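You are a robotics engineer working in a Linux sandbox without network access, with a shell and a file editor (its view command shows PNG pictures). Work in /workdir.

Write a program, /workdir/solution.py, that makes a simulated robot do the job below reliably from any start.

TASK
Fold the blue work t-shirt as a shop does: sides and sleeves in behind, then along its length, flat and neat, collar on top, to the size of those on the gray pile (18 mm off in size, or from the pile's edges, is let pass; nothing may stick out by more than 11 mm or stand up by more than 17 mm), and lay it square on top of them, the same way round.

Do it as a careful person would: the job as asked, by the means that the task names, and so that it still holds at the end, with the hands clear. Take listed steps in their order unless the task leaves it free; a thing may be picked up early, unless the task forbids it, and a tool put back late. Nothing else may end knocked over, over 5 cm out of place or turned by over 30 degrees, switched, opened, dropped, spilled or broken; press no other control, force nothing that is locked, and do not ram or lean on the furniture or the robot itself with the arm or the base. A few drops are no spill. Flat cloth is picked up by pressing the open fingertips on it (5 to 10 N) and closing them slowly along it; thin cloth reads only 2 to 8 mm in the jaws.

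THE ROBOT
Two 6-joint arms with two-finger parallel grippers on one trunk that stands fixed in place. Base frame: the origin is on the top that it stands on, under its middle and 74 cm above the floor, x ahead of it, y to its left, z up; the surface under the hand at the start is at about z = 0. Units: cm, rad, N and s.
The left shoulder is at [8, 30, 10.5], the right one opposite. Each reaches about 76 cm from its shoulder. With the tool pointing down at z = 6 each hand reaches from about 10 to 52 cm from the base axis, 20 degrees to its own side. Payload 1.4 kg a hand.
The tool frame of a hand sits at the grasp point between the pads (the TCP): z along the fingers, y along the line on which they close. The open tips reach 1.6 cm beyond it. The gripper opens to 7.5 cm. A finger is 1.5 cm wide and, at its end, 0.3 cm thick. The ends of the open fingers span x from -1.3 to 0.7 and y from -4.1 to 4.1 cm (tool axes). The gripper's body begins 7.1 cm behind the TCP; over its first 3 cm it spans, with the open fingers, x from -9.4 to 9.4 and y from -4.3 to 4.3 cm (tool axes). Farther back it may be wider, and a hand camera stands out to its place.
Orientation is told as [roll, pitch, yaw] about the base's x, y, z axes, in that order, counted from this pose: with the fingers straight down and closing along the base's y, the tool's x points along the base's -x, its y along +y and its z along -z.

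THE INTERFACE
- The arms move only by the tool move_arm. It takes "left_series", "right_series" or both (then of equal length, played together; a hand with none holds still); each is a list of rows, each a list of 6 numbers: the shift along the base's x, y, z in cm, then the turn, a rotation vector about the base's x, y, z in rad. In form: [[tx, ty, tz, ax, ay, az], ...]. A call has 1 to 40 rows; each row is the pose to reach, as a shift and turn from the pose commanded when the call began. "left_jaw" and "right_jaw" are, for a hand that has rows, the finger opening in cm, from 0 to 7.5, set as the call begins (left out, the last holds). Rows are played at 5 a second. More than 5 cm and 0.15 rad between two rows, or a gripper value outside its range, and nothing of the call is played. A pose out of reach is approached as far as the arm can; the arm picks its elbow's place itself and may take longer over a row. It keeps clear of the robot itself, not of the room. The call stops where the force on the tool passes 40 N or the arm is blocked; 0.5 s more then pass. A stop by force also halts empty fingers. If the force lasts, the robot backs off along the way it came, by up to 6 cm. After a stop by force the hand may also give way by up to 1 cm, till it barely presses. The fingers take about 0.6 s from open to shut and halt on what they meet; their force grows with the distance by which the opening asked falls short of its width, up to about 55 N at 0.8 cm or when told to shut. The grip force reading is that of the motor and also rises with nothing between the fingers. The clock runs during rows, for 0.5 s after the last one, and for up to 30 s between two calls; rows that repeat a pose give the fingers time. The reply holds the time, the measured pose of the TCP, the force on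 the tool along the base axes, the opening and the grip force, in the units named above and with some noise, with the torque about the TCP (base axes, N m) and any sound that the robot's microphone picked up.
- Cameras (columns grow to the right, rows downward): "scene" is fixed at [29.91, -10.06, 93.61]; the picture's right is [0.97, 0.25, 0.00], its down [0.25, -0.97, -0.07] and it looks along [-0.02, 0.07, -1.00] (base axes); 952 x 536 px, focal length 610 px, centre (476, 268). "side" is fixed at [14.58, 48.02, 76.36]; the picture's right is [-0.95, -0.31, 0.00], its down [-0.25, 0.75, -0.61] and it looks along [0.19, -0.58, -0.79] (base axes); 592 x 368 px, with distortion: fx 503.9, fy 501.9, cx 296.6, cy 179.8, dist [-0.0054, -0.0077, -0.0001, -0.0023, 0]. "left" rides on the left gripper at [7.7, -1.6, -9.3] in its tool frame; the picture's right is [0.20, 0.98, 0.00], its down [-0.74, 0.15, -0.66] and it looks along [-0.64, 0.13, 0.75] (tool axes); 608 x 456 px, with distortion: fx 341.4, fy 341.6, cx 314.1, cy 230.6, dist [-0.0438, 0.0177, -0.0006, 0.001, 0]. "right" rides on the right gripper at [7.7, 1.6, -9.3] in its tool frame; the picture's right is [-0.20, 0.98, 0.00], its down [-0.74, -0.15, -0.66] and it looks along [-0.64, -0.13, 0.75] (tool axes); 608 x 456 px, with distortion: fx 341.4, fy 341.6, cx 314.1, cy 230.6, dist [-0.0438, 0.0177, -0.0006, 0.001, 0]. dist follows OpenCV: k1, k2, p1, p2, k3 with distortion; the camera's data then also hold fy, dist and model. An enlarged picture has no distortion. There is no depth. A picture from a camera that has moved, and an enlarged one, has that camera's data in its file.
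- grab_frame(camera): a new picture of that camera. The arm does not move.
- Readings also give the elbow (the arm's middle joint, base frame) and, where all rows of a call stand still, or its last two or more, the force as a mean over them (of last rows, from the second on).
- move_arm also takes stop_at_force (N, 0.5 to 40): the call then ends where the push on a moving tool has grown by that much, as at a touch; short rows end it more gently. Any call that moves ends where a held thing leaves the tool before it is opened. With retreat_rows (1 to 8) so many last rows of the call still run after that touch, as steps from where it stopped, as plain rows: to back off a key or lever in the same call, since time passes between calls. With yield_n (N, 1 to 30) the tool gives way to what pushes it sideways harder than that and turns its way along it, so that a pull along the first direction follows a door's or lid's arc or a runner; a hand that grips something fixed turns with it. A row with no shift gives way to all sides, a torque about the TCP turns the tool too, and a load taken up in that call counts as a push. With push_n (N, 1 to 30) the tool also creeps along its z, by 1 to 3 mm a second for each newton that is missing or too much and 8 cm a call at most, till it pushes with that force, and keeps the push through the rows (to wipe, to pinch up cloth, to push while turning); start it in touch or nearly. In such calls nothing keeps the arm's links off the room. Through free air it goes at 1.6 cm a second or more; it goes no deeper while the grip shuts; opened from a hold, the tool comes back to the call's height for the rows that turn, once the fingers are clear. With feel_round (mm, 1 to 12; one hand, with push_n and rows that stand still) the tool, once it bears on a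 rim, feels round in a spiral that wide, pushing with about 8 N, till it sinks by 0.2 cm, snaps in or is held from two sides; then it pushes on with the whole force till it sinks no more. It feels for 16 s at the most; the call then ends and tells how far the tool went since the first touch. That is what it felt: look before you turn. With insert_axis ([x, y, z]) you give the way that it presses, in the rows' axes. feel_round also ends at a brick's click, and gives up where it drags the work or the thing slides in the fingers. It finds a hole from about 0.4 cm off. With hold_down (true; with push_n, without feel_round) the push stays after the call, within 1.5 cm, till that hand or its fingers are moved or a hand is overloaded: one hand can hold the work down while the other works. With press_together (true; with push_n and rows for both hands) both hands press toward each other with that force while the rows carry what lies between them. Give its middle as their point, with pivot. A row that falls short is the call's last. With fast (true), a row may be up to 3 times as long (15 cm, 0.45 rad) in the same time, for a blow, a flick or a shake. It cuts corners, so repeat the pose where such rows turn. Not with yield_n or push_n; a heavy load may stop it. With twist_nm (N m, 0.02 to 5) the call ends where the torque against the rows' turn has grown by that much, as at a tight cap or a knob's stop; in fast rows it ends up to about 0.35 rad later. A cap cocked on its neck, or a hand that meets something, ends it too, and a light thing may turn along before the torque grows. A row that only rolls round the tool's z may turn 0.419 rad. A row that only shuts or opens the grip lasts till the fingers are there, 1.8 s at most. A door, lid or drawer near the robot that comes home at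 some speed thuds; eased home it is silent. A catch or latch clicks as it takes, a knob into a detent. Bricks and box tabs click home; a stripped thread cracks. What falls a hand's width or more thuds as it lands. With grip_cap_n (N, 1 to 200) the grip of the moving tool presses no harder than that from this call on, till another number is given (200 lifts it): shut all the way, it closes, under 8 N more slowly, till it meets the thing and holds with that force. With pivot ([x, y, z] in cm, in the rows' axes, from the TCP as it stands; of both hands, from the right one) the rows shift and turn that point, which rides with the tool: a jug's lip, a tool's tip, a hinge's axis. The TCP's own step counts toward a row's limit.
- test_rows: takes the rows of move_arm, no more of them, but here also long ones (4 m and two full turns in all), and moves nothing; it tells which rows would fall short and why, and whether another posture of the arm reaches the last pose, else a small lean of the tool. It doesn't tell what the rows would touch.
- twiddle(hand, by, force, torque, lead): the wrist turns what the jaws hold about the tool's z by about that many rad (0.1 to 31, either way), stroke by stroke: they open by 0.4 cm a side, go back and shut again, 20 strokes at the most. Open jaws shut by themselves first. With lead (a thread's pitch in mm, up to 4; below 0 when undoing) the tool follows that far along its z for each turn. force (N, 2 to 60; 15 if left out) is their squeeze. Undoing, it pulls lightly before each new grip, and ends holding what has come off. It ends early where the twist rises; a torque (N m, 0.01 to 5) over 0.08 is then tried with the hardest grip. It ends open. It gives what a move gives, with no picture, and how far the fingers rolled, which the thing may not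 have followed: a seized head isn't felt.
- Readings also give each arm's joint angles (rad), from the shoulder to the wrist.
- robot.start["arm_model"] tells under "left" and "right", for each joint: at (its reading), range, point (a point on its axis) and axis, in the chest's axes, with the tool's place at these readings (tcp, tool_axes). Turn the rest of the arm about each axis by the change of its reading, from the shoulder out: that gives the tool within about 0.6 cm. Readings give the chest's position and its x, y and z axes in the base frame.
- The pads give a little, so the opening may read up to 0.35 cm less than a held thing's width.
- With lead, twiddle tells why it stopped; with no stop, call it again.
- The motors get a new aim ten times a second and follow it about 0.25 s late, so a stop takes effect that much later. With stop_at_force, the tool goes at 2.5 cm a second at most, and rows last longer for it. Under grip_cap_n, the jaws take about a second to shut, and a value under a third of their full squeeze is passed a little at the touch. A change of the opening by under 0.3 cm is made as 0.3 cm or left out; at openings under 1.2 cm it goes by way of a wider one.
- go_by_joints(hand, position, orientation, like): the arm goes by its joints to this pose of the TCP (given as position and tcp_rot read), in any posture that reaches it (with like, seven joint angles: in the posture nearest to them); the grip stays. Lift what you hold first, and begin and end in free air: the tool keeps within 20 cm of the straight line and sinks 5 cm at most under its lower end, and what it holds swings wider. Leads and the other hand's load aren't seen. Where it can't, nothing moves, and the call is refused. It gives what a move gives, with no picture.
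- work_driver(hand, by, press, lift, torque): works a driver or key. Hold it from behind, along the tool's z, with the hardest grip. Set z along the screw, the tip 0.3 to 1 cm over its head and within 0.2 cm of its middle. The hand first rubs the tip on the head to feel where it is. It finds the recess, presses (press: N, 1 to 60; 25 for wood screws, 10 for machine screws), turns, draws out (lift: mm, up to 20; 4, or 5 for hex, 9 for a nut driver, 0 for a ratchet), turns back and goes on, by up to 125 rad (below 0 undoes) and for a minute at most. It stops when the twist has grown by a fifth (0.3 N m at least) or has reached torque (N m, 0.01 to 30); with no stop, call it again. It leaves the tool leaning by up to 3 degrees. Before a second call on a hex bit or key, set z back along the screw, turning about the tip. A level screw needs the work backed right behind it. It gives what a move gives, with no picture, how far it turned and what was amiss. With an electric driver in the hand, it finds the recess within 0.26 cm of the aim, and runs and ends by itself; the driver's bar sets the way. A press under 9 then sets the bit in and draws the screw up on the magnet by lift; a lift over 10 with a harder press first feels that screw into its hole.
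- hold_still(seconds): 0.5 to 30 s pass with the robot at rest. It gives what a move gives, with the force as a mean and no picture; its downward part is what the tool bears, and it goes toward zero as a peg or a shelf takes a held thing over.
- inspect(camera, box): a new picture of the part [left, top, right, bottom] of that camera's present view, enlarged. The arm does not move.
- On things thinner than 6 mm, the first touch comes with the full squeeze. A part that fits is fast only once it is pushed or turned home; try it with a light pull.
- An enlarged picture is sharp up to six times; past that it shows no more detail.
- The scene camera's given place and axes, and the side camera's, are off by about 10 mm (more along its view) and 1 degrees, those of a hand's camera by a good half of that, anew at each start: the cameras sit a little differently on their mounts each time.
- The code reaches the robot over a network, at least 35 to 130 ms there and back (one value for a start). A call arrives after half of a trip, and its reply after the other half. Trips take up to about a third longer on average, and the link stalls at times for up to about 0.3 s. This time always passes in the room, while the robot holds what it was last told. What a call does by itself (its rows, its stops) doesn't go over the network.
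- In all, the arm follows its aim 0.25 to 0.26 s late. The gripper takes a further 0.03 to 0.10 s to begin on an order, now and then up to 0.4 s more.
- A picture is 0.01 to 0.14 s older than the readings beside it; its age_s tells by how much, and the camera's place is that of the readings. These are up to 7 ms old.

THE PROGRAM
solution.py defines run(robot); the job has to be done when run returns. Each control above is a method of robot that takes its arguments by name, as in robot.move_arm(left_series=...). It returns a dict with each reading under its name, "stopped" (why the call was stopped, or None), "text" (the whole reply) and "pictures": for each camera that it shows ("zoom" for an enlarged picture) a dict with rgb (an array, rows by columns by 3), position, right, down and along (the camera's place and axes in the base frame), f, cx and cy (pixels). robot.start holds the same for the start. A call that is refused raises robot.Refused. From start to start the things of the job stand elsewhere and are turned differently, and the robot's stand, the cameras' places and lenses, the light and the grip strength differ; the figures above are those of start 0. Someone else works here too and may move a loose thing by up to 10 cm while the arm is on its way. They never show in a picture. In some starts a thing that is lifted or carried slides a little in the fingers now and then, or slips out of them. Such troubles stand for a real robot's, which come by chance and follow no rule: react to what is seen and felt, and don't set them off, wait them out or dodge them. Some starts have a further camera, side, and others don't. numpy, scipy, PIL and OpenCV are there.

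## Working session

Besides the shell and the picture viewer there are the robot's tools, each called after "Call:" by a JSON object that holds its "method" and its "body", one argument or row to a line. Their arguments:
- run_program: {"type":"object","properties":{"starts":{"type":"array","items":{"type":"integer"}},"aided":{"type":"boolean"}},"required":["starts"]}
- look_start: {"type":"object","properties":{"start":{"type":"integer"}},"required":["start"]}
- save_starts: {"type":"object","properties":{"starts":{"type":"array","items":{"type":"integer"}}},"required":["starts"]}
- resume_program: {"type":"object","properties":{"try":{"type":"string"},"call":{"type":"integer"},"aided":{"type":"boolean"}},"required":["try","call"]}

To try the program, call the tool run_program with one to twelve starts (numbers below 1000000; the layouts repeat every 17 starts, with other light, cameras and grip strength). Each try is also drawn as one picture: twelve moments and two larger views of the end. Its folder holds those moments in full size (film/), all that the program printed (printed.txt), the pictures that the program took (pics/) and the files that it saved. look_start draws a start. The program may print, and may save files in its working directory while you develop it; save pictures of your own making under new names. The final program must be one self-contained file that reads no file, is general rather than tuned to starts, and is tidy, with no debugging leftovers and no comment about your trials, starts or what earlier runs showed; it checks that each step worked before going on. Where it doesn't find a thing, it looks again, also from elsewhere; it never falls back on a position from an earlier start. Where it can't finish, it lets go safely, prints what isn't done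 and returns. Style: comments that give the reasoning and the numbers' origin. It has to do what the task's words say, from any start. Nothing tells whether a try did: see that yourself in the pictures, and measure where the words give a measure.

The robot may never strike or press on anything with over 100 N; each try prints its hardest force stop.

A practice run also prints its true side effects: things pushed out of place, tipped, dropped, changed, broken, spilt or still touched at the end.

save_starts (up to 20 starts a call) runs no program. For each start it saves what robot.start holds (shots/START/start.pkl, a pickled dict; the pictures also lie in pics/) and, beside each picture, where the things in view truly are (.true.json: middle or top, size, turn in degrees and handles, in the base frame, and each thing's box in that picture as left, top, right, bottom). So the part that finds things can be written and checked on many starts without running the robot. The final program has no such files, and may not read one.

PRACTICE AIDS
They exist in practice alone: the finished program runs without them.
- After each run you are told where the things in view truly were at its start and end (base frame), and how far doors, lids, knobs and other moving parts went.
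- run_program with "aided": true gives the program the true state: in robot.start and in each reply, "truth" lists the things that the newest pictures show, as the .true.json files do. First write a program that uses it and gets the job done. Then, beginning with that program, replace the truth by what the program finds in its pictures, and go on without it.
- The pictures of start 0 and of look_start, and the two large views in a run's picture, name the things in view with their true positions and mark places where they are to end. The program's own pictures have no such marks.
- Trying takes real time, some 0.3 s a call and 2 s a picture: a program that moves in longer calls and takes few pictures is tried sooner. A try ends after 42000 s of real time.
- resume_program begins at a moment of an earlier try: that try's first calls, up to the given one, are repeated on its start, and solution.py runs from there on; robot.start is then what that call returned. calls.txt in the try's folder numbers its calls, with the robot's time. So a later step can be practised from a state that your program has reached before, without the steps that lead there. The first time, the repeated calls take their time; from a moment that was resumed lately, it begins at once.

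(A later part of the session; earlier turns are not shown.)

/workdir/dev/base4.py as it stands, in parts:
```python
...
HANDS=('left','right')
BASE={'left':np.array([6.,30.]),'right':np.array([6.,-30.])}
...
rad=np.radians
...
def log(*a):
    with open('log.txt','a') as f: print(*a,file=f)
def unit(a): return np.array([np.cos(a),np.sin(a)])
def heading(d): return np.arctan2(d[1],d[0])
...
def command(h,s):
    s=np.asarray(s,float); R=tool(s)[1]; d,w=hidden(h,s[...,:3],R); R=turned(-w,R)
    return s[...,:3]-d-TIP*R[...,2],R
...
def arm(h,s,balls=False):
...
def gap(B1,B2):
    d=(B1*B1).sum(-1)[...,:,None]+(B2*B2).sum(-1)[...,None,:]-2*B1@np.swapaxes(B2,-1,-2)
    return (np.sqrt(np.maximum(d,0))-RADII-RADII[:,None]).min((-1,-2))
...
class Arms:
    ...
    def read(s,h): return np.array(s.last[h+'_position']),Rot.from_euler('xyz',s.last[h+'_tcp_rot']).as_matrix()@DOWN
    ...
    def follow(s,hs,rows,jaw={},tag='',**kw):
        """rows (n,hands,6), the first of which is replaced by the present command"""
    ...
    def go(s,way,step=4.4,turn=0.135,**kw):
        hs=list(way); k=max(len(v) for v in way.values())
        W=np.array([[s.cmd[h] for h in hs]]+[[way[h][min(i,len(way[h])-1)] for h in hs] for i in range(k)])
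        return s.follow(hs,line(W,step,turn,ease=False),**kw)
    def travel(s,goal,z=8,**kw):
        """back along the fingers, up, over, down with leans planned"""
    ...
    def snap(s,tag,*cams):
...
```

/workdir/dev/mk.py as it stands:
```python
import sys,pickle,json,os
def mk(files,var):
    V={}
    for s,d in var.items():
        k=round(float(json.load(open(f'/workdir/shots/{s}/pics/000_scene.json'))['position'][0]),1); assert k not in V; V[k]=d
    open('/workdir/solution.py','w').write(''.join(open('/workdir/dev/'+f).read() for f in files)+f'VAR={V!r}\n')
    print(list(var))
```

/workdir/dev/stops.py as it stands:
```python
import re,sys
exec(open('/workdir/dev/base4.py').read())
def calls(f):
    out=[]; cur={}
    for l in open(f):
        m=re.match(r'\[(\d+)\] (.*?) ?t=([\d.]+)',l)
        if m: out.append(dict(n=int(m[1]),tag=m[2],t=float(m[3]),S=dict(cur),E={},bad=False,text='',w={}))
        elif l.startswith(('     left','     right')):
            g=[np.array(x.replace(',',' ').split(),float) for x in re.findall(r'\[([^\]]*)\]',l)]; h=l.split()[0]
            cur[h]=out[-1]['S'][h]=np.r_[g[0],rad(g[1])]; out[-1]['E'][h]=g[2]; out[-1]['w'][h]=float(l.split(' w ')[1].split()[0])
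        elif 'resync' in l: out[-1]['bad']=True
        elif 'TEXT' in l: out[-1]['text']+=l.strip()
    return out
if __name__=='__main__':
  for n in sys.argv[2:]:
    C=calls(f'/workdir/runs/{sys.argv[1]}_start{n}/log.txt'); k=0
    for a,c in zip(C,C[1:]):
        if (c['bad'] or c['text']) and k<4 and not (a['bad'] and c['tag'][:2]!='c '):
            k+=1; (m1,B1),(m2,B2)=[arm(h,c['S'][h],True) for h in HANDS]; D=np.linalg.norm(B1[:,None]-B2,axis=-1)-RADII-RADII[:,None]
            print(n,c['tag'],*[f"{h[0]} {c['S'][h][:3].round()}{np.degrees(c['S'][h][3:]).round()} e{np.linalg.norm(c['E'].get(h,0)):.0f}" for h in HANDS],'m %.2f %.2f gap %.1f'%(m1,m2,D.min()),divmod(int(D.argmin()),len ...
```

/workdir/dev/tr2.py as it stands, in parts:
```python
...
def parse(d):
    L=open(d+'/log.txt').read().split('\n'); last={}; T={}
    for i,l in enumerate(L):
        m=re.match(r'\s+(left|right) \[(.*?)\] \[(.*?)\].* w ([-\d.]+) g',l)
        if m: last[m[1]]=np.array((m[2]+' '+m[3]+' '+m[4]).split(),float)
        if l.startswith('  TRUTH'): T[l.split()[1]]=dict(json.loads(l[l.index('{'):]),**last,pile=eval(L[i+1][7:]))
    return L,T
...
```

```bash
cd /workdir; cat > dev/p1.py <<'E'
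def test(A,hs,rows):
    a={}
    for j,h in enumerate(hs):
        p0,R0=A.sent[h]; p,R=command(h,np.array(rows)[:,j]); a[h+'_series']=np.c_[p-p0,Rot.from_matrix(R@R0.T).as_rotvec()].round(5).tolist()
    t=time.time()
    try: o=A.r.test_rows(**a)
    except A.r.Refused as e: return str(e)
    return {k:v for k,v in o.items() if k not in('pictures',)},round(time.time()-t,1)
def st(*x): return np.r_[x[:3],rad(x[3:])]
def run(robot):
    A=Arms(robot)
    log(test(A,['right'],np.linspace(st(32,-28,5,96,-30,0),st(14,-24,5,96,-30,0),19)[:,None]))
    L=np.linspace([st(37,-5,14,4,-25,-8),st(20,-6,14,4,1,5)],[st(35,21,12,4,-18,-9),st(18,20,12,4,7,6)],27)
    log(test(A,HANDS,L))
    A.travel(dict(zip(HANDS,L[0])),z=12,jaw={h:0 for h in HANDS}); log(A.last['text'])
    A.follow(list(HANDS),L[::2]); log(A.last['text']); A.snap('a','scene','side')
    log(test(A,HANDS,L[-8:]))
    A.go({'right':[st(22,-5,14,4,0,0)]}); log(A.last['text'])
    A.travel({'right':st(30,-26,6,96,-30,0)}); A.go({'right':[st(14,-24,6,96,-30,0)]},step=1); log(A.last['text']); A.snap('b','scene','side')
E
cp solution.py /tmp/sol008.py; cat dev/base4.py dev/p1.py > solution.py; cat dev/tr2.py | head -30; for n in 1 7 8 16 11 3 10; do echo == $n; grep -E "TRUTH c9" runs/008_start$n/log.txt | cut -c12-330 | tr -d '" '; done
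```

```text
import sys,json,glob,re,numpy as np
# positions in the frame of the two grips (along, across): hem corners, neck
def parse(d):
    L=open(d+'/log.txt').read().split('\n'); last={}; T={}
    for i,l in enumerate(L):
        m=re.match(r'\s+(left|right) \[(.*?)\] \[(.*?)\].* w ([-\d.]+) g',l)
        if m: last[m[1]]=np.array((m[2]+' '+m[3]+' '+m[4]).split(),float)
        if l.startswith('  TRUTH'): T[l.split()[1]]=dict(json.loads(l[l.index('{'):]),**last,pile=eval(L[i+1][7:]))
    return L,T
if __name__=='__main__':
  for d in sorted(glob.glob(f'/workdir/runs/{sys.argv[1]}_start*'),key=lambda s:int(s.split('start')[1])):
    L,T=parse(d); V=eval(L[0]); o=[]
    for k in sys.argv[2:]:
        if k not in T: continue
        t=T[k]; c=(t['left']+t['right'])[:3]/2; u=(t['left']-t['right'])[:2]; u*=np.sign(u[0])/np.linalg.norm(u); f=np.array([-u[1],u[0]])
        P=np.array(t['own_corners'][:2]+[t['neck']])[:,:2]-c[:2]; a,b=P@f,P@u
        o.append(f"{k} z{c[2]:2.0f} hem {a[0]:3.0f},{a[1]:3.0f} ({b[0]:4.1f},{b[1]:4.1f}) neck {a[2]:3.0f} ({b[2]:4.1f})")
    print(d.split('start')[1].rjust(2),*[V.get(k) for k in ('grip','k','h0','H','speed')],'|',' | '.join([o[0]]+o[-2:] if len(o)>3 else o))
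== 1
73{centre:[27.6,8.2,1.3],corners:[[41.1,0.6,1.7],[36.3,19.5,2.0],[15.4,16.8,1.0],[17.3,-3.4,0.6]],top_z:4.0,own_corners:[[31.5,3.3,0.1],[23.7,2.8,0.1],[29.8,2.4,2.0],[28.7,2.2,1.7]],lies_open:0.29,neck:[29.3,-3.1,0.2]}
== 7
73{centre:[29.3,12.1,1.3],corners:[[43.4,3.9,0.9],[37.9,24.2,1.3],[18.0,21.3,2.4],[17.4,0.4,0.9]],top_z:3.9,own_corners:[[32.0,10.4,0.1],[26.2,9.9,0.1],[30.8,4.6,0.3],[29.8,5.5,0.2]],lies_open:0.31,neck:[30.7,-0.2,0.2]}
== 8
73{centre:[30.7,12.4,1.3],corners:[[43.1,3.0,0.9],[40.5,23.8,1.7],[19.7,22.1,3.3],[17.3,2.2,0.6]],top_z:4.6,own_corners:[[35.7,8.2,0.1],[27.4,7.3,0.1],[31.8,5.9,1.3],[30.5,6.8,1.2]],lies_open:0.3,neck:[29.7,0.4,0.2]}
== 16
73{centre:[29.7,10.9,1.5],corners:[[42.1,1.6,0.7],[37.9,21.4,2.9],[18.6,17.2,2.4],[20.4,-2.1,0.6]],top_z:5.0,own_corners:[[33.2,15.7,0.1],[25.4,13.3,0.1],[33.9,5.7,0.7],[28.8,4.9,0.5]],lies_open:0.27,neck:[31.4,-1.7,0.2]}
== 11
73{centre:[29.4,9.3,1.4],corners:[[43.1,-1.5,0.7],[39.3,20.8,3.2],[17.8,19.0,3.4],[17.4,-4.8,0.2]],top_z:4.9,own_corners:[[36.2,9.8,0.1],[24.0,4.1,0.2],[31.0,1.8,0.5],[30.8,3.1,0.1]],lies_open:0.35,neck:[28.3,-5.7,0.2]}
== 3
73{centre:[33.5,3.7,1.4],corners:[[44.7,11.8,2.2],[27.5,15.8,3.2],[17.5,-1.5,0.4],[45.0,-6.5,0.1]],top_z:4.7,own_corners:[[36.5,-8.8,0.8],[29.1,-2.7,0.1],[29.2,-4.1,1.0],[32.3,-2.5,0.8]],lies_open:0.3,neck:[32.8,-7.7,0.9]}
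== 10
73{centre:[26.7,2.1,1.9],corners:[[38.1,4.6,1.0],[26.1,17.5,3.7],[14.0,-5.9,1.4],[34.2,-15.4,0.6]],top_z:5.3,own_corners:[[19.3,10.1,1.0],[15.9,1.2,0.8],[28.5,-3.3,0.2],[30.2,-8.7,0.1]],lies_open:0.32,neck:[18.6,-8.9,0.2]}
```

Call:
{"method": "run_program", "body": {
  "starts": [0],
  "aided": true
}}

```text
start 0: the program ran to its end; ended at 15 s after 12 calls; force stops 0; side effects: none; picture: runs/009_start0/film.png
truly, at the start (base frame, cm): blue work t-shirt middle [35.4, -9.2, 0.2], its own corners (two of the hem, then the upper outer ends) [[45.9, 20.8, 0.2], [10.8, 10.8, 0.3], [12.5, -28.9, 0.3], [65.3, -13.8, 0.3]], the middle of its top edge [41.6, -30.7, 0.2], 100% lying open; folded gray t-shirt middle [43.9, 37.5, 3.1], turned 80.0 degrees; folded gray t-shirt middle [43.0, 37.9, 1.0], turned 78.0 degrees; white wash tub middle [7.0, -56.0, 3.5], turned 90.0 degrees
truly, at the end (base frame, cm): blue work t-shirt middle [35.4, -9.2, 0.2], its own corners (two of the hem, then the upper outer ends) [[45.9, 20.8, 0.2], [10.8, 10.8, 0.3], [12.5, -28.9, 0.3], [65.3, -13.8, 0.3]], the middle of its top edge [41.6, -30.7, 0.2], 100% lying open; folded gray t-shirt middle [43.9, 37.5, 3.1], turned 80.0 degrees; folded gray t-shirt middle [43.0, 37.9, 1.0], turned 78.0 degrees; white wash tub middle [7.0, -56.0, 3.5], turned 90.0 degrees
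```

```bash
cd /workdir; grep -v -E "^(left_|right_|chest|t:)" runs/009_start0/log.txt | cut -c1-1100
```

```text
({'stopped': None, 'text': "right hand would fall short: row 13, 14, 15, 16, 17, 18, 19 (row 13: the arm would meet the robot's body; short by 0.9 cm and 0.0 rad; no clear posture reaches the last pose from here)", 'right hand would fall short': "row 13, 14, 15, 16, 17, 18, 19 (row 13: the arm would meet the robot's body; short by 0.9 cm and 0.0 rad; no clear posture reaches the last pose from here)", 'truth': [{'name': 'blue work t-shirt', 'centre': [35.4, -9.2, 0.2], 'corners': [[65.3, -13.8, 0.3], [45.9, 20.8, 0.2], [10.8, 10.8, 0.3], [12.5, -28.9, 0.3]], 'top_z': 0.8, 'own_corners': [[45.9, 20.8, 0.2], [10.8, 10.8, 0.3], [12.5, -28.9, 0.3], [65.3, -13.8, 0.3]], 'lies_open': 1.0, 'neck': [41.6, -30.7, 0.2]}, {'name': 'folded gray t-shirt', 'centre': [43.9, 37.5, 3.1], 'size': [21.5, 24.4, 2.1], 'yaw': 80.0, 'tilt': 0, 'foot_top_z': [2.1, 4.1]}, {'name': 'folded gray t-shirt', 'centre': [43.0, 37.9, 1.0], 'size': [21.5, 24.4, 2.1], 'yaw': 78.0, 'tilt': 0, 'foot_top_z': [-0.2, 2.2]}, {'name': 'white wash tub', 'centre': [7.0, -56.0, 3.5], 'size': [22.4, 29.4, 7.0], 'yaw': 90.0, 'til
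({'stopped': None, 'text': 'right hand would fall short: row 19, 20, 21, 22, 23, 24, 25, 26, 27 (row 19: the arm would meet the other arm; short by 0.6 cm and 0.0 rad; no clear posture reaches the last pose from here; it does with the tool turned by [0.262, 0.017, 0.035] rad about the base axes)', 'right hand would fall short': 'row 19, 20, 21, 22, 23, 24, 25, 26, 27 (row 19: the arm would meet the other arm; short by 0.6 cm and 0.0 rad; no clear posture reaches the last pose from here; it does with the tool turned by [0.262, 0.017, 0.035] rad about the base axes)', 'truth': [{'name': 'blue work t-shirt', 'centre': [35.4, -9.2, 0.2], 'corners': [[65.3, -13.8, 0.3], [45.9, 20.8, 0.2], [10.8, 10.8, 0.3], [12.5, -28.9, 0.3]], 'top_z': 0.8, 'own_corners': [[45.9, 20.8, 0.2], [10.8, 10.8, 0.3], [12.5, -28.9, 0.3], [65.3, -13.8, 0.3]], 'lies_open': 1.0, 'neck': [41.6, -30.7, 0.2]}, {'name': 'folded gray t-shirt', 'centre': [43.9, 37.5, 3.1], 'size': [21.5, 24.4, 2.1], 'yaw': 80.0, 'tilt': 0, 'foot_top_z': [2.1, 4.1]}, {'name': 'folded gray t-shirt', 'centre': [43.0, 37.9, 1.0], 'size': [21
[1]  t=3.1 real=17 stopped=None
     left [37.07 -4.84 14.19] [  4. -25.  -7.] err [0.07 0.16 0.19] [-0.2  0.2  0.6] F [-7.8, 5.0, -4.0] w 0.0 g 42.5
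     right [19.96 -6.17 14.07] [4. 1. 5.] err [-0.04 -0.17  0.07] [ 0.2  0.1 -0. ] F [1.8, 0.7, 1.5] w 0.0 g 41.8
left joints allow a turn about the tool's z of: [0.175, -1.222]
right joints allow a turn about the tool's z of: [1.047, -3.142]
   !!  L 0.06@12:3 R -0.27@12:0 gap -1.2@12 n 13
[2]  t=5.5 real=30 stopped=None
     left [35.85 12.75 12.61] [  4. -20.  -9.] err [ 0.85 -8.25  0.61] [ 0.1 -2.5  0. ] F [3.2, -2.1, 0.1] w 0.0 g 42.0
     right [18.81 10.66 12.91] [4. 5. 6.] err [ 0.81 -9.34  0.91] [-0.1 -1.9 -0.1] F [-2.9, -7.4, -3.6] w 0.0 g 42.4
   !! resync left
   !! resync right
right hand out of reach, approached as far as the arm can: row 9 (row 9: the arm would meet the other arm; short by 1.1 cm and 0.0 rad)
left joints allow a turn about the tool's z of: [2.443, -1.745]
right joints allow a turn about the tool's z of: [0.873, 0.0]
  TRUTH a 4 {"centre": [35.4, -9.2, 0.2], "corners": [[65.3, -13.8, 0.3], [45.9, 20.8, 0.2], [10.8, 10.8, 0.3], [12.5, -28.9, 0.3]], "top_z": 0.8, "own_corners": [[45.9, 20.8, 0.2], [10.8, 10.8, 0.3], [12.5, -28.9, 0.3], [65.3, -13.8, 0.3]], "lies_open": 1.0, "neck": [41.6, -30.7, 0.2]}
  PILE ([43.9, 37.5, 3.1], 80.0)
({'stopped': None, 'text': 'right hand would fall short: row 1, 2, 3, 4, 5, 6, 7, 8 (row 1: the arm would meet the other arm; short by 1.4 cm and 0.0 rad; no clear posture reaches the last pose from here; it does with the tool turned by [0.524, 0.035, 0.052] rad about the base axes)', 'right hand would fall short': 'row 1, 2, 3, 4, 5, 6, 7, 8 (row 1: the arm would meet the other arm; short by 1.4 cm and 0.0 rad; no clear posture reaches the last pose from here; it does with the tool turned by [0.524, 0.035, 0.052] rad about the base axes)', 'truth': [{'name': 'blue work t-shirt', 'centre': [35.4, -9.2, 0.2], 'corners':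 [[65.3, -13.8, 0.3], [45.9, 20.8, 0.2], [10.8, 10.8, 0.3], [12.5, -28.9, 0.3]], 'top_z': 0.8, 'own_corners': [[45.9, 20.8, 0.2], [10.8, 10.8, 0.3], [12.5, -28.9, 0.3], [65.3, -13.8, 0.3]], 'lies_open': 1.0, 'neck': [41.6, -30.7, 0.2]}, {'name': 'folded gray t-shirt', 'centre': [43.9, 37.5, 3.1], 'size': [21.5, 24.4, 2.1], 'yaw': 80.0, 'tilt': 0, 'foot_top_z': [2.1, 4.1]}, {'name': 'folded gray t-shirt', 'centre': [43.0, 37.9, 1.0], 'size': [21.5, 24.4, 2.1], 'yaw': 78.
[5]  t=7.3 real=42 stopped=None
     right [21.85 -4.59 13.51] [ 4. -0. -0.] err [-0.15  0.41 -0.49] [-0.1 -0.3 -0.2] F [2.7, 4.1, 2.3] w 0.0 g 41.9
right joints allow a turn about the tool's z of: [1.222, -2.967]
[6]  t=11.9 real=64 stopped=None
     right [ 29.81 -25.84   5.81] [ 96. -30.  -1.] err [-0.19  0.16 -0.19] [ 0.1  0.1 -0.7] F [1.7, 3.6, 1.1] w 0.0 g 42.1
   !!  L 0.11@0:3 R -0.04@13:7 gap 27.4@7 n 17
[7]  t=15.2 real=80 stopped=None
     right [ 17.95 -24.27   5.69] [ 96. -30.  -1.] err [ 3.95 -0.27 -0.31] [ 0.1  0.1 -0.6] F [2.6, -0.6, -1.9] w 0.0 g 42.0
right hand out of reach, approached as far as the arm can: row 13 (row 13: the arm would meet the robot's body; short by 0.4 cm and 0.0 rad)
right joints allow a turn about the tool's z of: [0.0, -0.349]
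  TRUTH b 9 {"centre": [35.4, -9.2, 0.2], "corners": [[65.3, -13.8, 0.3], [45.9, 20.8, 0.2], [10.8, 10.8, 0.3], [12.5, -28.9, 0.3]], "top_z": 0.8, "own_corners": [[45.9, 20.8, 0.2], [10.8, 10.8, 0.3], [12.5, -28.9, 0.3], [65.3, -13.8, 0.3]], "lies_open": 1.0, "neck": [41.6, -30.7, 0.2]}
  PILE ([43.9, 37.5, 3.1], 80.0)
```

```bash
cd /workdir; python3 - <<'E'
s=open('dev/p1.py').read(); s=s[:s.index('def run')]
s+='''import re
def run(robot):
    A=Arms(robot); g=np.random.default_rng(int(robot.start['pictures']['scene']['position'][0]*1000)); out=[]; t0=time.time(); U=g.uniform
    home=np.array([st(32,45,12,10,0,0),st(32,-45,12,-10,0,0)]); A.travel(dict(zip(HANDS,home)),z=12,jaw={h:(0 if U()<.6 else 6) for h in HANDS})
    while time.time()-t0<420:
        kind=g.choice(['w','s','body'],p=[.45,.35,.2]); t=np.linspace(0,1,30)
        for _ in range(300):
            if kind=='body':
                i=g.integers(2); h=HANDS[i]; az=U(-1.4,1.4); to=BASE[h] if U()<.75 else np.array([U(3,12),U(0,25)*(2*i-1)]); p=to+np.outer(27-21*t,unit(az if to is BASE[h] else 0))
                S=np.tile(home,(30,1,1)); S[:,i]=np.c_[p,np.tile([U(1,18),heading(p[20]-BASE[h])+U(-1.8,1.8),U(-.6,.6),U(-.35,.35)],(30,1))]
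                M=arm(h,S[:,i],2)
                if arm(h,S[0,i],True)[0]>.1 and M[:6,:16].min()>.02: break
            else:
                sg=g.choice([1,-1]); f=rad(U(85,115) if sg>0 else U(60,90)); c=np.array([U(22,40),U(-28,26)]); z=U(2,17); w=15-10*t if kind=='w' else np.full(30,U(8,10))
                c=c+np.outer(0*t,[1,1]) if kind=='w' else np.array([U(26,36),-3])+np.outer(g.choice([-1,1])*(2+28*t),unit(f))
                S=np.stack([np.c_[c+k*sg*np.outer(w,unit(f-np.pi/2)),np.tile([z,f-np.pi/2+U(-.2,.2),k*U(-1,.5),U(-.35,.35)-.1*k*sg],(30,1))] for k in (1,-1)],1)
                (m1,B1),(m2,B2)=[arm(h,S[:,i],True) for i,h in enumerate(HANDS)]; G=gap(B1,B2); k=max(np.argmax(G<-1) if G.min()<-1 else 29,5)
                if G[0]>3 and G.min()<2 and np.minimum(m1,m2)[:k].min()>.02: break
        else: continue
        o=test(A,HANDS,S)
        if isinstance(o,str): continue
        out.append((kind,S,o[0]['text'],o[1],A.last['left_gripper_width']))
    pickle.dump(out,open('probe.pkl','wb'))
'''
open('dev/p2.py','w').write(s)
E
cat dev/base4.py dev/p2.py > solution.py; python3 -c "import ast;ast.parse(open('solution.py').read())"; for n in 1 7 8 16 2; do echo == $n; grep -E "^DRAG|^STATE|expect" runs/008_start$n/log.txt | tr -s ' ' | sed 's/\], \[/|/g' | cut -c1-150 | awk '/expect/{printf " ->%s",$3;next}{printf "\n%s",$0}'; echo; done
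```

```text
== 1

DRAG 0 c [-27.81 -25.32] f 79.2 gb [8.47 7.25] ->4.2
DRAG 1 c [-17.46 -15.99] f 15.7 gb [8.81 7.1 ] ->6.3
DRAG 2 c [-7.65 -7.32] f 11.8 gb [7.54 6.11] ->-0.0
DRAG 3 c [-4.78 -4.01] f 5.8 gb [8.9 6.16] ->9.7
DRAG 4 c [-2.61 -2.34] f 7.2 gb [9.14 7.59] ->0.0
DRAG 5 c [-0.73 0.01] f -2.3 gb [9.33 7.61]
STATE 0 [ 0.09 -0.26] -5.4 [[10.9, -11.7|12.5, 9.2|-8.6, 11.2|-11.6, -10.1]] top 7.3 pile [43.7 41.5] 19.0
STATE 1 [ 0.23 -0.23] -5.1 [[11.4, -11.5|12.6, 9.2|-8.6, 11.2|-11.6, -10.1]] top 7.7 pile [43.7 41.5] 19.0
STATE pushed [ 0.23 -0.23] -5.1 [[11.4, -11.5|12.6, 9.2|-8.6, 11.2|-11.6, -10.1]] top 7.7 pile [43.7 41.5] 19.0
== 7

DRAG 0 c [-23.98 -21.51] f 77.9 gb [8.38 6.21] ->27.8
DRAG 1 c [-18.41 -13.94] f 26.1 gb [7.58 5.24] ->9.0
DRAG 2 c [-12.8 -9.06] f 7.3 gb [8.39 6.08] ->0.0
DRAG 3 c [-12.61 -8.97] f 7.6 gb [8.22 5.47] ->2.6
DRAG 4 c [-3.46 -4.04] f 5.9 gb [9.93 7.03] ->0.0
DRAG 5 c [-0.06 -2.12] f 2.4 gb [9.88 7.28]
STATE 0 [ 0.43 -2.08] 0.9 [[11.4, -11.8|11.0, 7.7|-9.4, 11.0|-8.5, -15.2]] top 7.6 pile [44.8 42. ] 21.0
STATE 1 [ 0.41 -1.84] 0.6 [[11.5, -11.7|10.9, 7.7|-9.5, 10.9|-8.5, -14.2]] top 7.6 pile [44.7 42.5] 18.0
STATE 2 [ 0.42 -1.9 ] 0.6 [[11.5, -12.0|10.8, 7.8|-9.5, 10.9|-8.4, -14.2]] top 7.6 pile [44.6 42.6] 19.0
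STATE pushed [ 0.42 -1.9 ] 0.6 [[11.5, -12.0|10.8, 7.8|-9.5, 10.9|-8.4, -14.2]] top 7.6 pile [44.6 42.6] 19.0
== 8

DRAG 0 c [-26.77 -16.97] f 61.9 gb [6.59 7.3 ] ->-4.0
DRAG 1 c [-23.72 -11.25] f 8.9 gb [11.68 2.77] ->18.5
DRAG 2 c [-9.49 -3.55] f -8.4 gb [6.5 7.83] ->-0.0
DRAG 3 c [-3.66 -5.9 ] f 0.4 gb [7.31 8.91] ->7.8
DRAG 4 c [-1.55 -3.19] f 12.8 gb [8.3 9.75] ->0.0
DRAG 5 c [ 1.59 -0.48] f 5.7 gb [7.59 9.23] ->-0.0
STATE 0 [1.18 0.45] 4.8 [[13.7, -8.2|10.7, 10.7|-9.1, 11.5|-7.9, -11.9]] top 8.4 pile [44.5 41.7] 31.0
STATE 1 [1.18 0.45] 4.8 [[13.7, -8.2|10.7, 10.7|-9.1, 11.5|-7.9, -11.9]] top 8.4 pile [44.5 41.7] 31.0
STATE 2 [1.14 0.38] 5.1 [[13.7, -8.2|10.7, 10.7|-9.2, 11.3|-7.9, -11.9]] top 8.4 pile [44.5 41.7] 31.0
STATE pushed [1.14 0.38] 5.1 [[13.7, -8.2|10.7, 10.7|-9.2, 11.3|-7.9, -11.9]] top 8.4 pile [44.5 41.7] 31.0
STATE pat [1.19 0.46] 5.2 [[13.7, -8.2|10.9, 11.0|-9.2, 11.3|-7.9, -11.9]] top 7.9 pile [44.5 41.7] 31.0
STATE pat [1.19 0.46] 5.2 [[13.7, -8.2|10.9, 11.0|-9.2, 11.3|-7.9, -11.9]] top 7.9 pile [44.5 41.7] 31.0
== 16

DRAG 0 c [-26.7 -23.22] f 70.8 gb [9.15 6.41] ->15.2
DRAG 1 c [-25.24 -17.66] f 45.9 gb [8.47 4.64] ->7.1
DRAG 2 c [-10.77 -7.22] f 10.4 gb [8.56 5.82] ->-0.0
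DRAG 3 c [-4.73 -5. ] f 10.5 gb [9.12 6.09] ->17.2
DRAG 4 c [-1.78 -1.58] f 20.1 gb [9.01 6.41] ->0.0
DRAG 5 c [-0.07 -1.19] f 6.8 gb [9.32 6.31] ->-0.0
STATE 0 [ 0.49 -1.04] 3.9 [[13.6, -9.7|9.8, 8.8|-9.2, 8.6|-9.6, -11.7]] top 8.3 pile [43.3 43.6] 26.0
STATE 1 [ 0.66 -1.22] 4.8 [[13.6, -9.7|9.8, 8.8|-9.2, 8.6|-8.9, -12.3]] top 8.3 pile [43.3 43.6] 26.0
STATE pushed [ 0.66 -1.22] 4.8 [[13.6, -9.7|9.8, 8.8|-9.2, 8.6|-8.9, -12.3]] top 8.3 pile [43.3 43.6] 26.0
== 2

DRAG 0 c [-22.09 -23.51] f 85.8 gb [8.59 4.74] ->48.1
DRAG 1 c [-22.08 -13.93] f 44.2 gb [9.66 2.68] ->27.1
DRAG 2 c [-15.24 -2.94] f -11.4 gb [8.42 8.6 ] ->0.0
DRAG 3 c [-8.22 -3.65] f -6.7 gb [11.7 8.93] ->-13.5
DRAG 4 c [-5.03 -1.91] f 4.6 gb [15.92 5. ] ->0.0
DRAG 5 c [-0.59 -1.97] f -1.3 gb [15.52 6.97]
STATE 0 [-0.4 -2.24] -8.9 [[10.1, -14.0|17.2, 6.2|-12.6, 8.0|-13.6, -9.5]] top 8.1 pile [49.8 37.9] 16.0
STATE 1 [-1.16 -0.87] -1.3 [[11.5, -12.2|12.7, 10.4|-12.6, 8.0|-13.4, -9.7]] top 8.3 pile [49.8 37.9] 16.0
STATE pushed [-1.16 -0.87] -1.3 [[11.5, -12.2|12.7, 10.4|-12.6, 8.0|-13.4, -9.7]] top 8.3 pile [49.8 37.9] 16.0
STATE pat [-1.16 -0.87] -1.3 [[11.5, -12.2|12.7, 10.4|-12.6, 8.0|-13.4, -9.7]] top 8.3 pile [49.8 37.9] 16.0
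STATE pat [-1.16 -0.94] -1.5 [[11.5, -12.6|12.7, 10.4|-12.6, 8.0|-13.4, -9.7]] top 7.8 pile [49.8 37.9] 16.0
```

Call:
{"method": "run_program", "body": {
  "starts": [0,1,2,7],
  "aided": true
}}

```text
start 0: the program ran to its end; ended at 59 s after 346 calls; force stops 0; side effects: none; picture: runs/010_start0/film.png
truly, at the start (base frame, cm): blue work t-shirt middle [35.4, -9.2, 0.2], its own corners (two of the hem, then the upper outer ends) [[45.9, 20.8, 0.2], [10.8, 10.8, 0.3], [12.5, -28.9, 0.3], [65.3, -13.8, 0.3]], the middle of its top edge [41.6, -30.7, 0.2], 100% lying open; folded gray t-shirt middle [43.9, 37.5, 3.1], turned 80.0 degrees; folded gray t-shirt middle [43.0, 37.9, 1.0], turned 78.0 degrees; white wash tub middle [7.0, -56.0, 3.5], turned 90.0 degrees
truly, at the end (base frame, cm): blue work t-shirt middle [35.4, -9.2, 0.2], its own corners (two of the hem, then the upper outer ends) [[45.9, 20.8, 0.2], [10.8, 10.8, 0.3], [12.5, -28.9, 0.3], [65.3, -13.8, 0.3]], the middle of its top edge [41.6, -30.7, 0.2], 100% lying open; folded gray t-shirt middle [43.9, 37.5, 3.1], turned 80.0 degrees; folded gray t-shirt middle [43.0, 37.9, 1.0], turned 78.0 degrees; white wash tub middle [7.0, -56.0, 3.5], turned 90.0 degrees

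start 1: the program ran to its end; ended at 66 s after 377 calls; force stops 0; side effects: none; picture: runs/010_start1/film.png
truly, at the start (base frame, cm): blue work t-shirt middle [33.9, -8.8, 0.2], its own corners (two of the hem, then the upper outer ends) [[42.9, 21.7, 0.2], [8.3, 10.0, 0.3], [11.9, -29.5, 0.3], [63.9, -12.0, 0.3]], the middle of its top edge [41.0, -30.0, 0.2], 100% lying open; folded gray t-shirt middle [43.7, 41.5, 3.1], turned 109.0 degrees; folded gray t-shirt middle [42.8, 40.2, 1.0], turned 106.0 degrees; white wash tub middle [7.0, -56.0, 3.5], turned 90.0 degrees
truly, at the end (base frame, cm): blue work t-shirt middle [33.9, -8.8, 0.2], its own corners (two of the hem, then the upper outer ends) [[42.9, 21.7, 0.2], [8.3, 10.0, 0.3], [11.9, -29.5, 0.3], [63.9, -12.0, 0.3]], the middle of its top edge [41.0, -30.0, 0.2], 100% lying open; folded gray t-shirt middle [43.7, 41.5, 3.1], turned 109.0 degrees; folded gray t-shirt middle [42.8, 40.2, 1.0], turned 106.0 degrees; white wash tub middle [7.0, -56.0, 3.5], turned 90.0 degrees

start 2: the program ran to its end; ended at 54 s after 389 calls; force stops 0; side effects: none; picture: runs/010_start2/film.png
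truly, at the start (base frame, cm): blue work t-shirt middle [38.2, -10.4, 0.2], its own corners (two of the hem, then the upper outer ends) [[52.4, 18.0, 0.2], [16.4, 12.6, 0.3], [13.0, -27.0, 0.3], [67.2, -18.9, 0.3]], the middle of its top edge [41.5, -32.5, 0.2], 100% lying open; folded gray t-shirt middle [48.3, 37.5, 3.1], turned 97.0 degrees; folded gray t-shirt middle [47.1, 36.5, 1.0], turned 94.0 degrees; white wash tub middle [7.0, -56.0, 3.5], turned 90.0 degrees
truly, at the end (base frame, cm): blue work t-shirt middle [38.2, -10.4, 0.2], its own corners (two of the hem, then the upper outer ends) [[52.4, 18.0, 0.2], [16.4, 12.6, 0.3], [13.0, -27.0, 0.3], [67.2, -18.9, 0.3]], the middle of its top edge [41.5, -32.5, 0.2], 100% lying open; folded gray t-shirt middle [48.3, 37.5, 3.1], turned 97.0 degrees; folded gray t-shirt middle [47.1, 36.5, 1.0], turned 94.0 degrees; white wash tub middle [7.0, -56.0, 3.5], turned 90.0 degrees

start 7: the program ran to its end; ended at 59 s after 376 calls; force stops 0; side effects: none; picture: runs/010_start7/film.png
truly, at the start (base frame, cm): blue work t-shirt middle [38.9, -11.7, 0.2], its own corners (two of the hem, then the upper outer ends) [[53.2, 16.7, 0.2], [17.1, 11.3, 0.3], [13.6, -28.2, 0.3], [67.9, -20.2, 0.3]], the middle of its top edge [42.2, -33.9, 0.2], 100% lying open; folded gray t-shirt middle [44.1, 41.0, 3.1], turned 109.0 degrees; folded gray t-shirt middle [43.2, 39.7, 1.0], turned 106.0 degrees; white wash tub middle [7.0, -56.0, 3.5], turned 90.0 degrees
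truly, at the end (base frame, cm): blue work t-shirt middle [38.9, -11.7, 0.2], its own corners (two of the hem, then the upper outer ends) [[53.2, 16.7, 0.2], [17.1, 11.3, 0.3], [13.6, -28.2, 0.3], [67.9, -20.2, 0.3]], the middle of its top edge [42.2, -33.9, 0.2], 100% lying open; folded gray t-shirt middle [44.1, 41.0, 3.1], turned 109.0 degrees; folded gray t-shirt middle [43.2, 39.7, 1.0], turned 106.0 degrees; white wash tub middle [7.0, -56.0, 3.5], turned 90.0 degrees
```

```bash
cd /workdir; ls; ls dev; ls runs | tail -40; wc dev/base4.py dev/c7.py dev/e7.py; cat /tmp/mk.py
```

```text
dev
pics
runs
shots
solution.py
start0
base0.py
base1.py
base2.py
base3.py
base4.py
c6.py
c7.py
e1.py
e2.py
e3.py
e4.py
e5.py
e6.py
e7.py
fake.py
kin.py
mk.py
mont.py
p1.py
p2.py
pinchlog.py
pnp.py
pnp2.py
reg.py
stops.py
top.py
tr.py
tr2.py
vis0.py
005_start7
005_start8
005_start9
006_start0
006_start1
006_start12
006_start16
006_start19
006_start2
006_start4
006_start5
007_start0
007_start1
007_start10
007_start12
007_start13
007_start16
007_start2
007_start4
007_start5
007_start7
007_start8
007_start9
008_start0
008_start1
008_start10
008_start11
008_start14
008_start15
008_start16
008_start2
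008_start3
008_start6
008_start7
008_start8
009_start0
010_start0
010_start1
010_start2
010_start7
  249   893 15362 dev/base4.py
   72   261  4891 dev/c7.py
  100   371  8254 dev/e7.py
  421  1525 28507 total
import sys; sys.path.insert(0,'/workdir/dev'); from mk import mk
P=dict(pats=(5,-5)); N=dict(f=73,mid=(31,-9))
mk(['base4.py','c7.py','e7.py'],{
0:dict(P,grip=5.5,LQ=14.5,zd=9,**N),
1:dict(h0=16,H=15,grip='F'),
2:dict(h0=19,H=17,zd=7.5,**P),
3:dict(N,h0=19,H=18,sig=3,mid=(32,-9),grip=10.5,LQ=13.5,zd=11),
6:dict(N,h0=19,H=16,sig=4,grip=5.5,LQ=14.5,mid=(32,-9),**P),
7:dict(h0=17,H=15,sig=7,inset=2.8,over=1.),
8:dict(h0=17,H=17,speed=68,grip=2.5,stretch=.6,**P),
10:dict(N,h0=18,H=18,speed=40,grip=8,LQ=14,zd=9.5,over=1.),
11:dict(h0=18,H=14,speed=60,sig=7,open2=5.,mid=(28.3,-4),**P),
14:dict(N,h0=16,H=17,speed=60,grip='F',zd=8,open2=7.,over=1.),
15:dict(N,w=7.8,stretch=.5,zd=7.5,sig=7,**P),
16:dict(h0=18,H=16,sig=7,half=(10.4,10.,10.4),w=8.8,inset=1.8),
})
```

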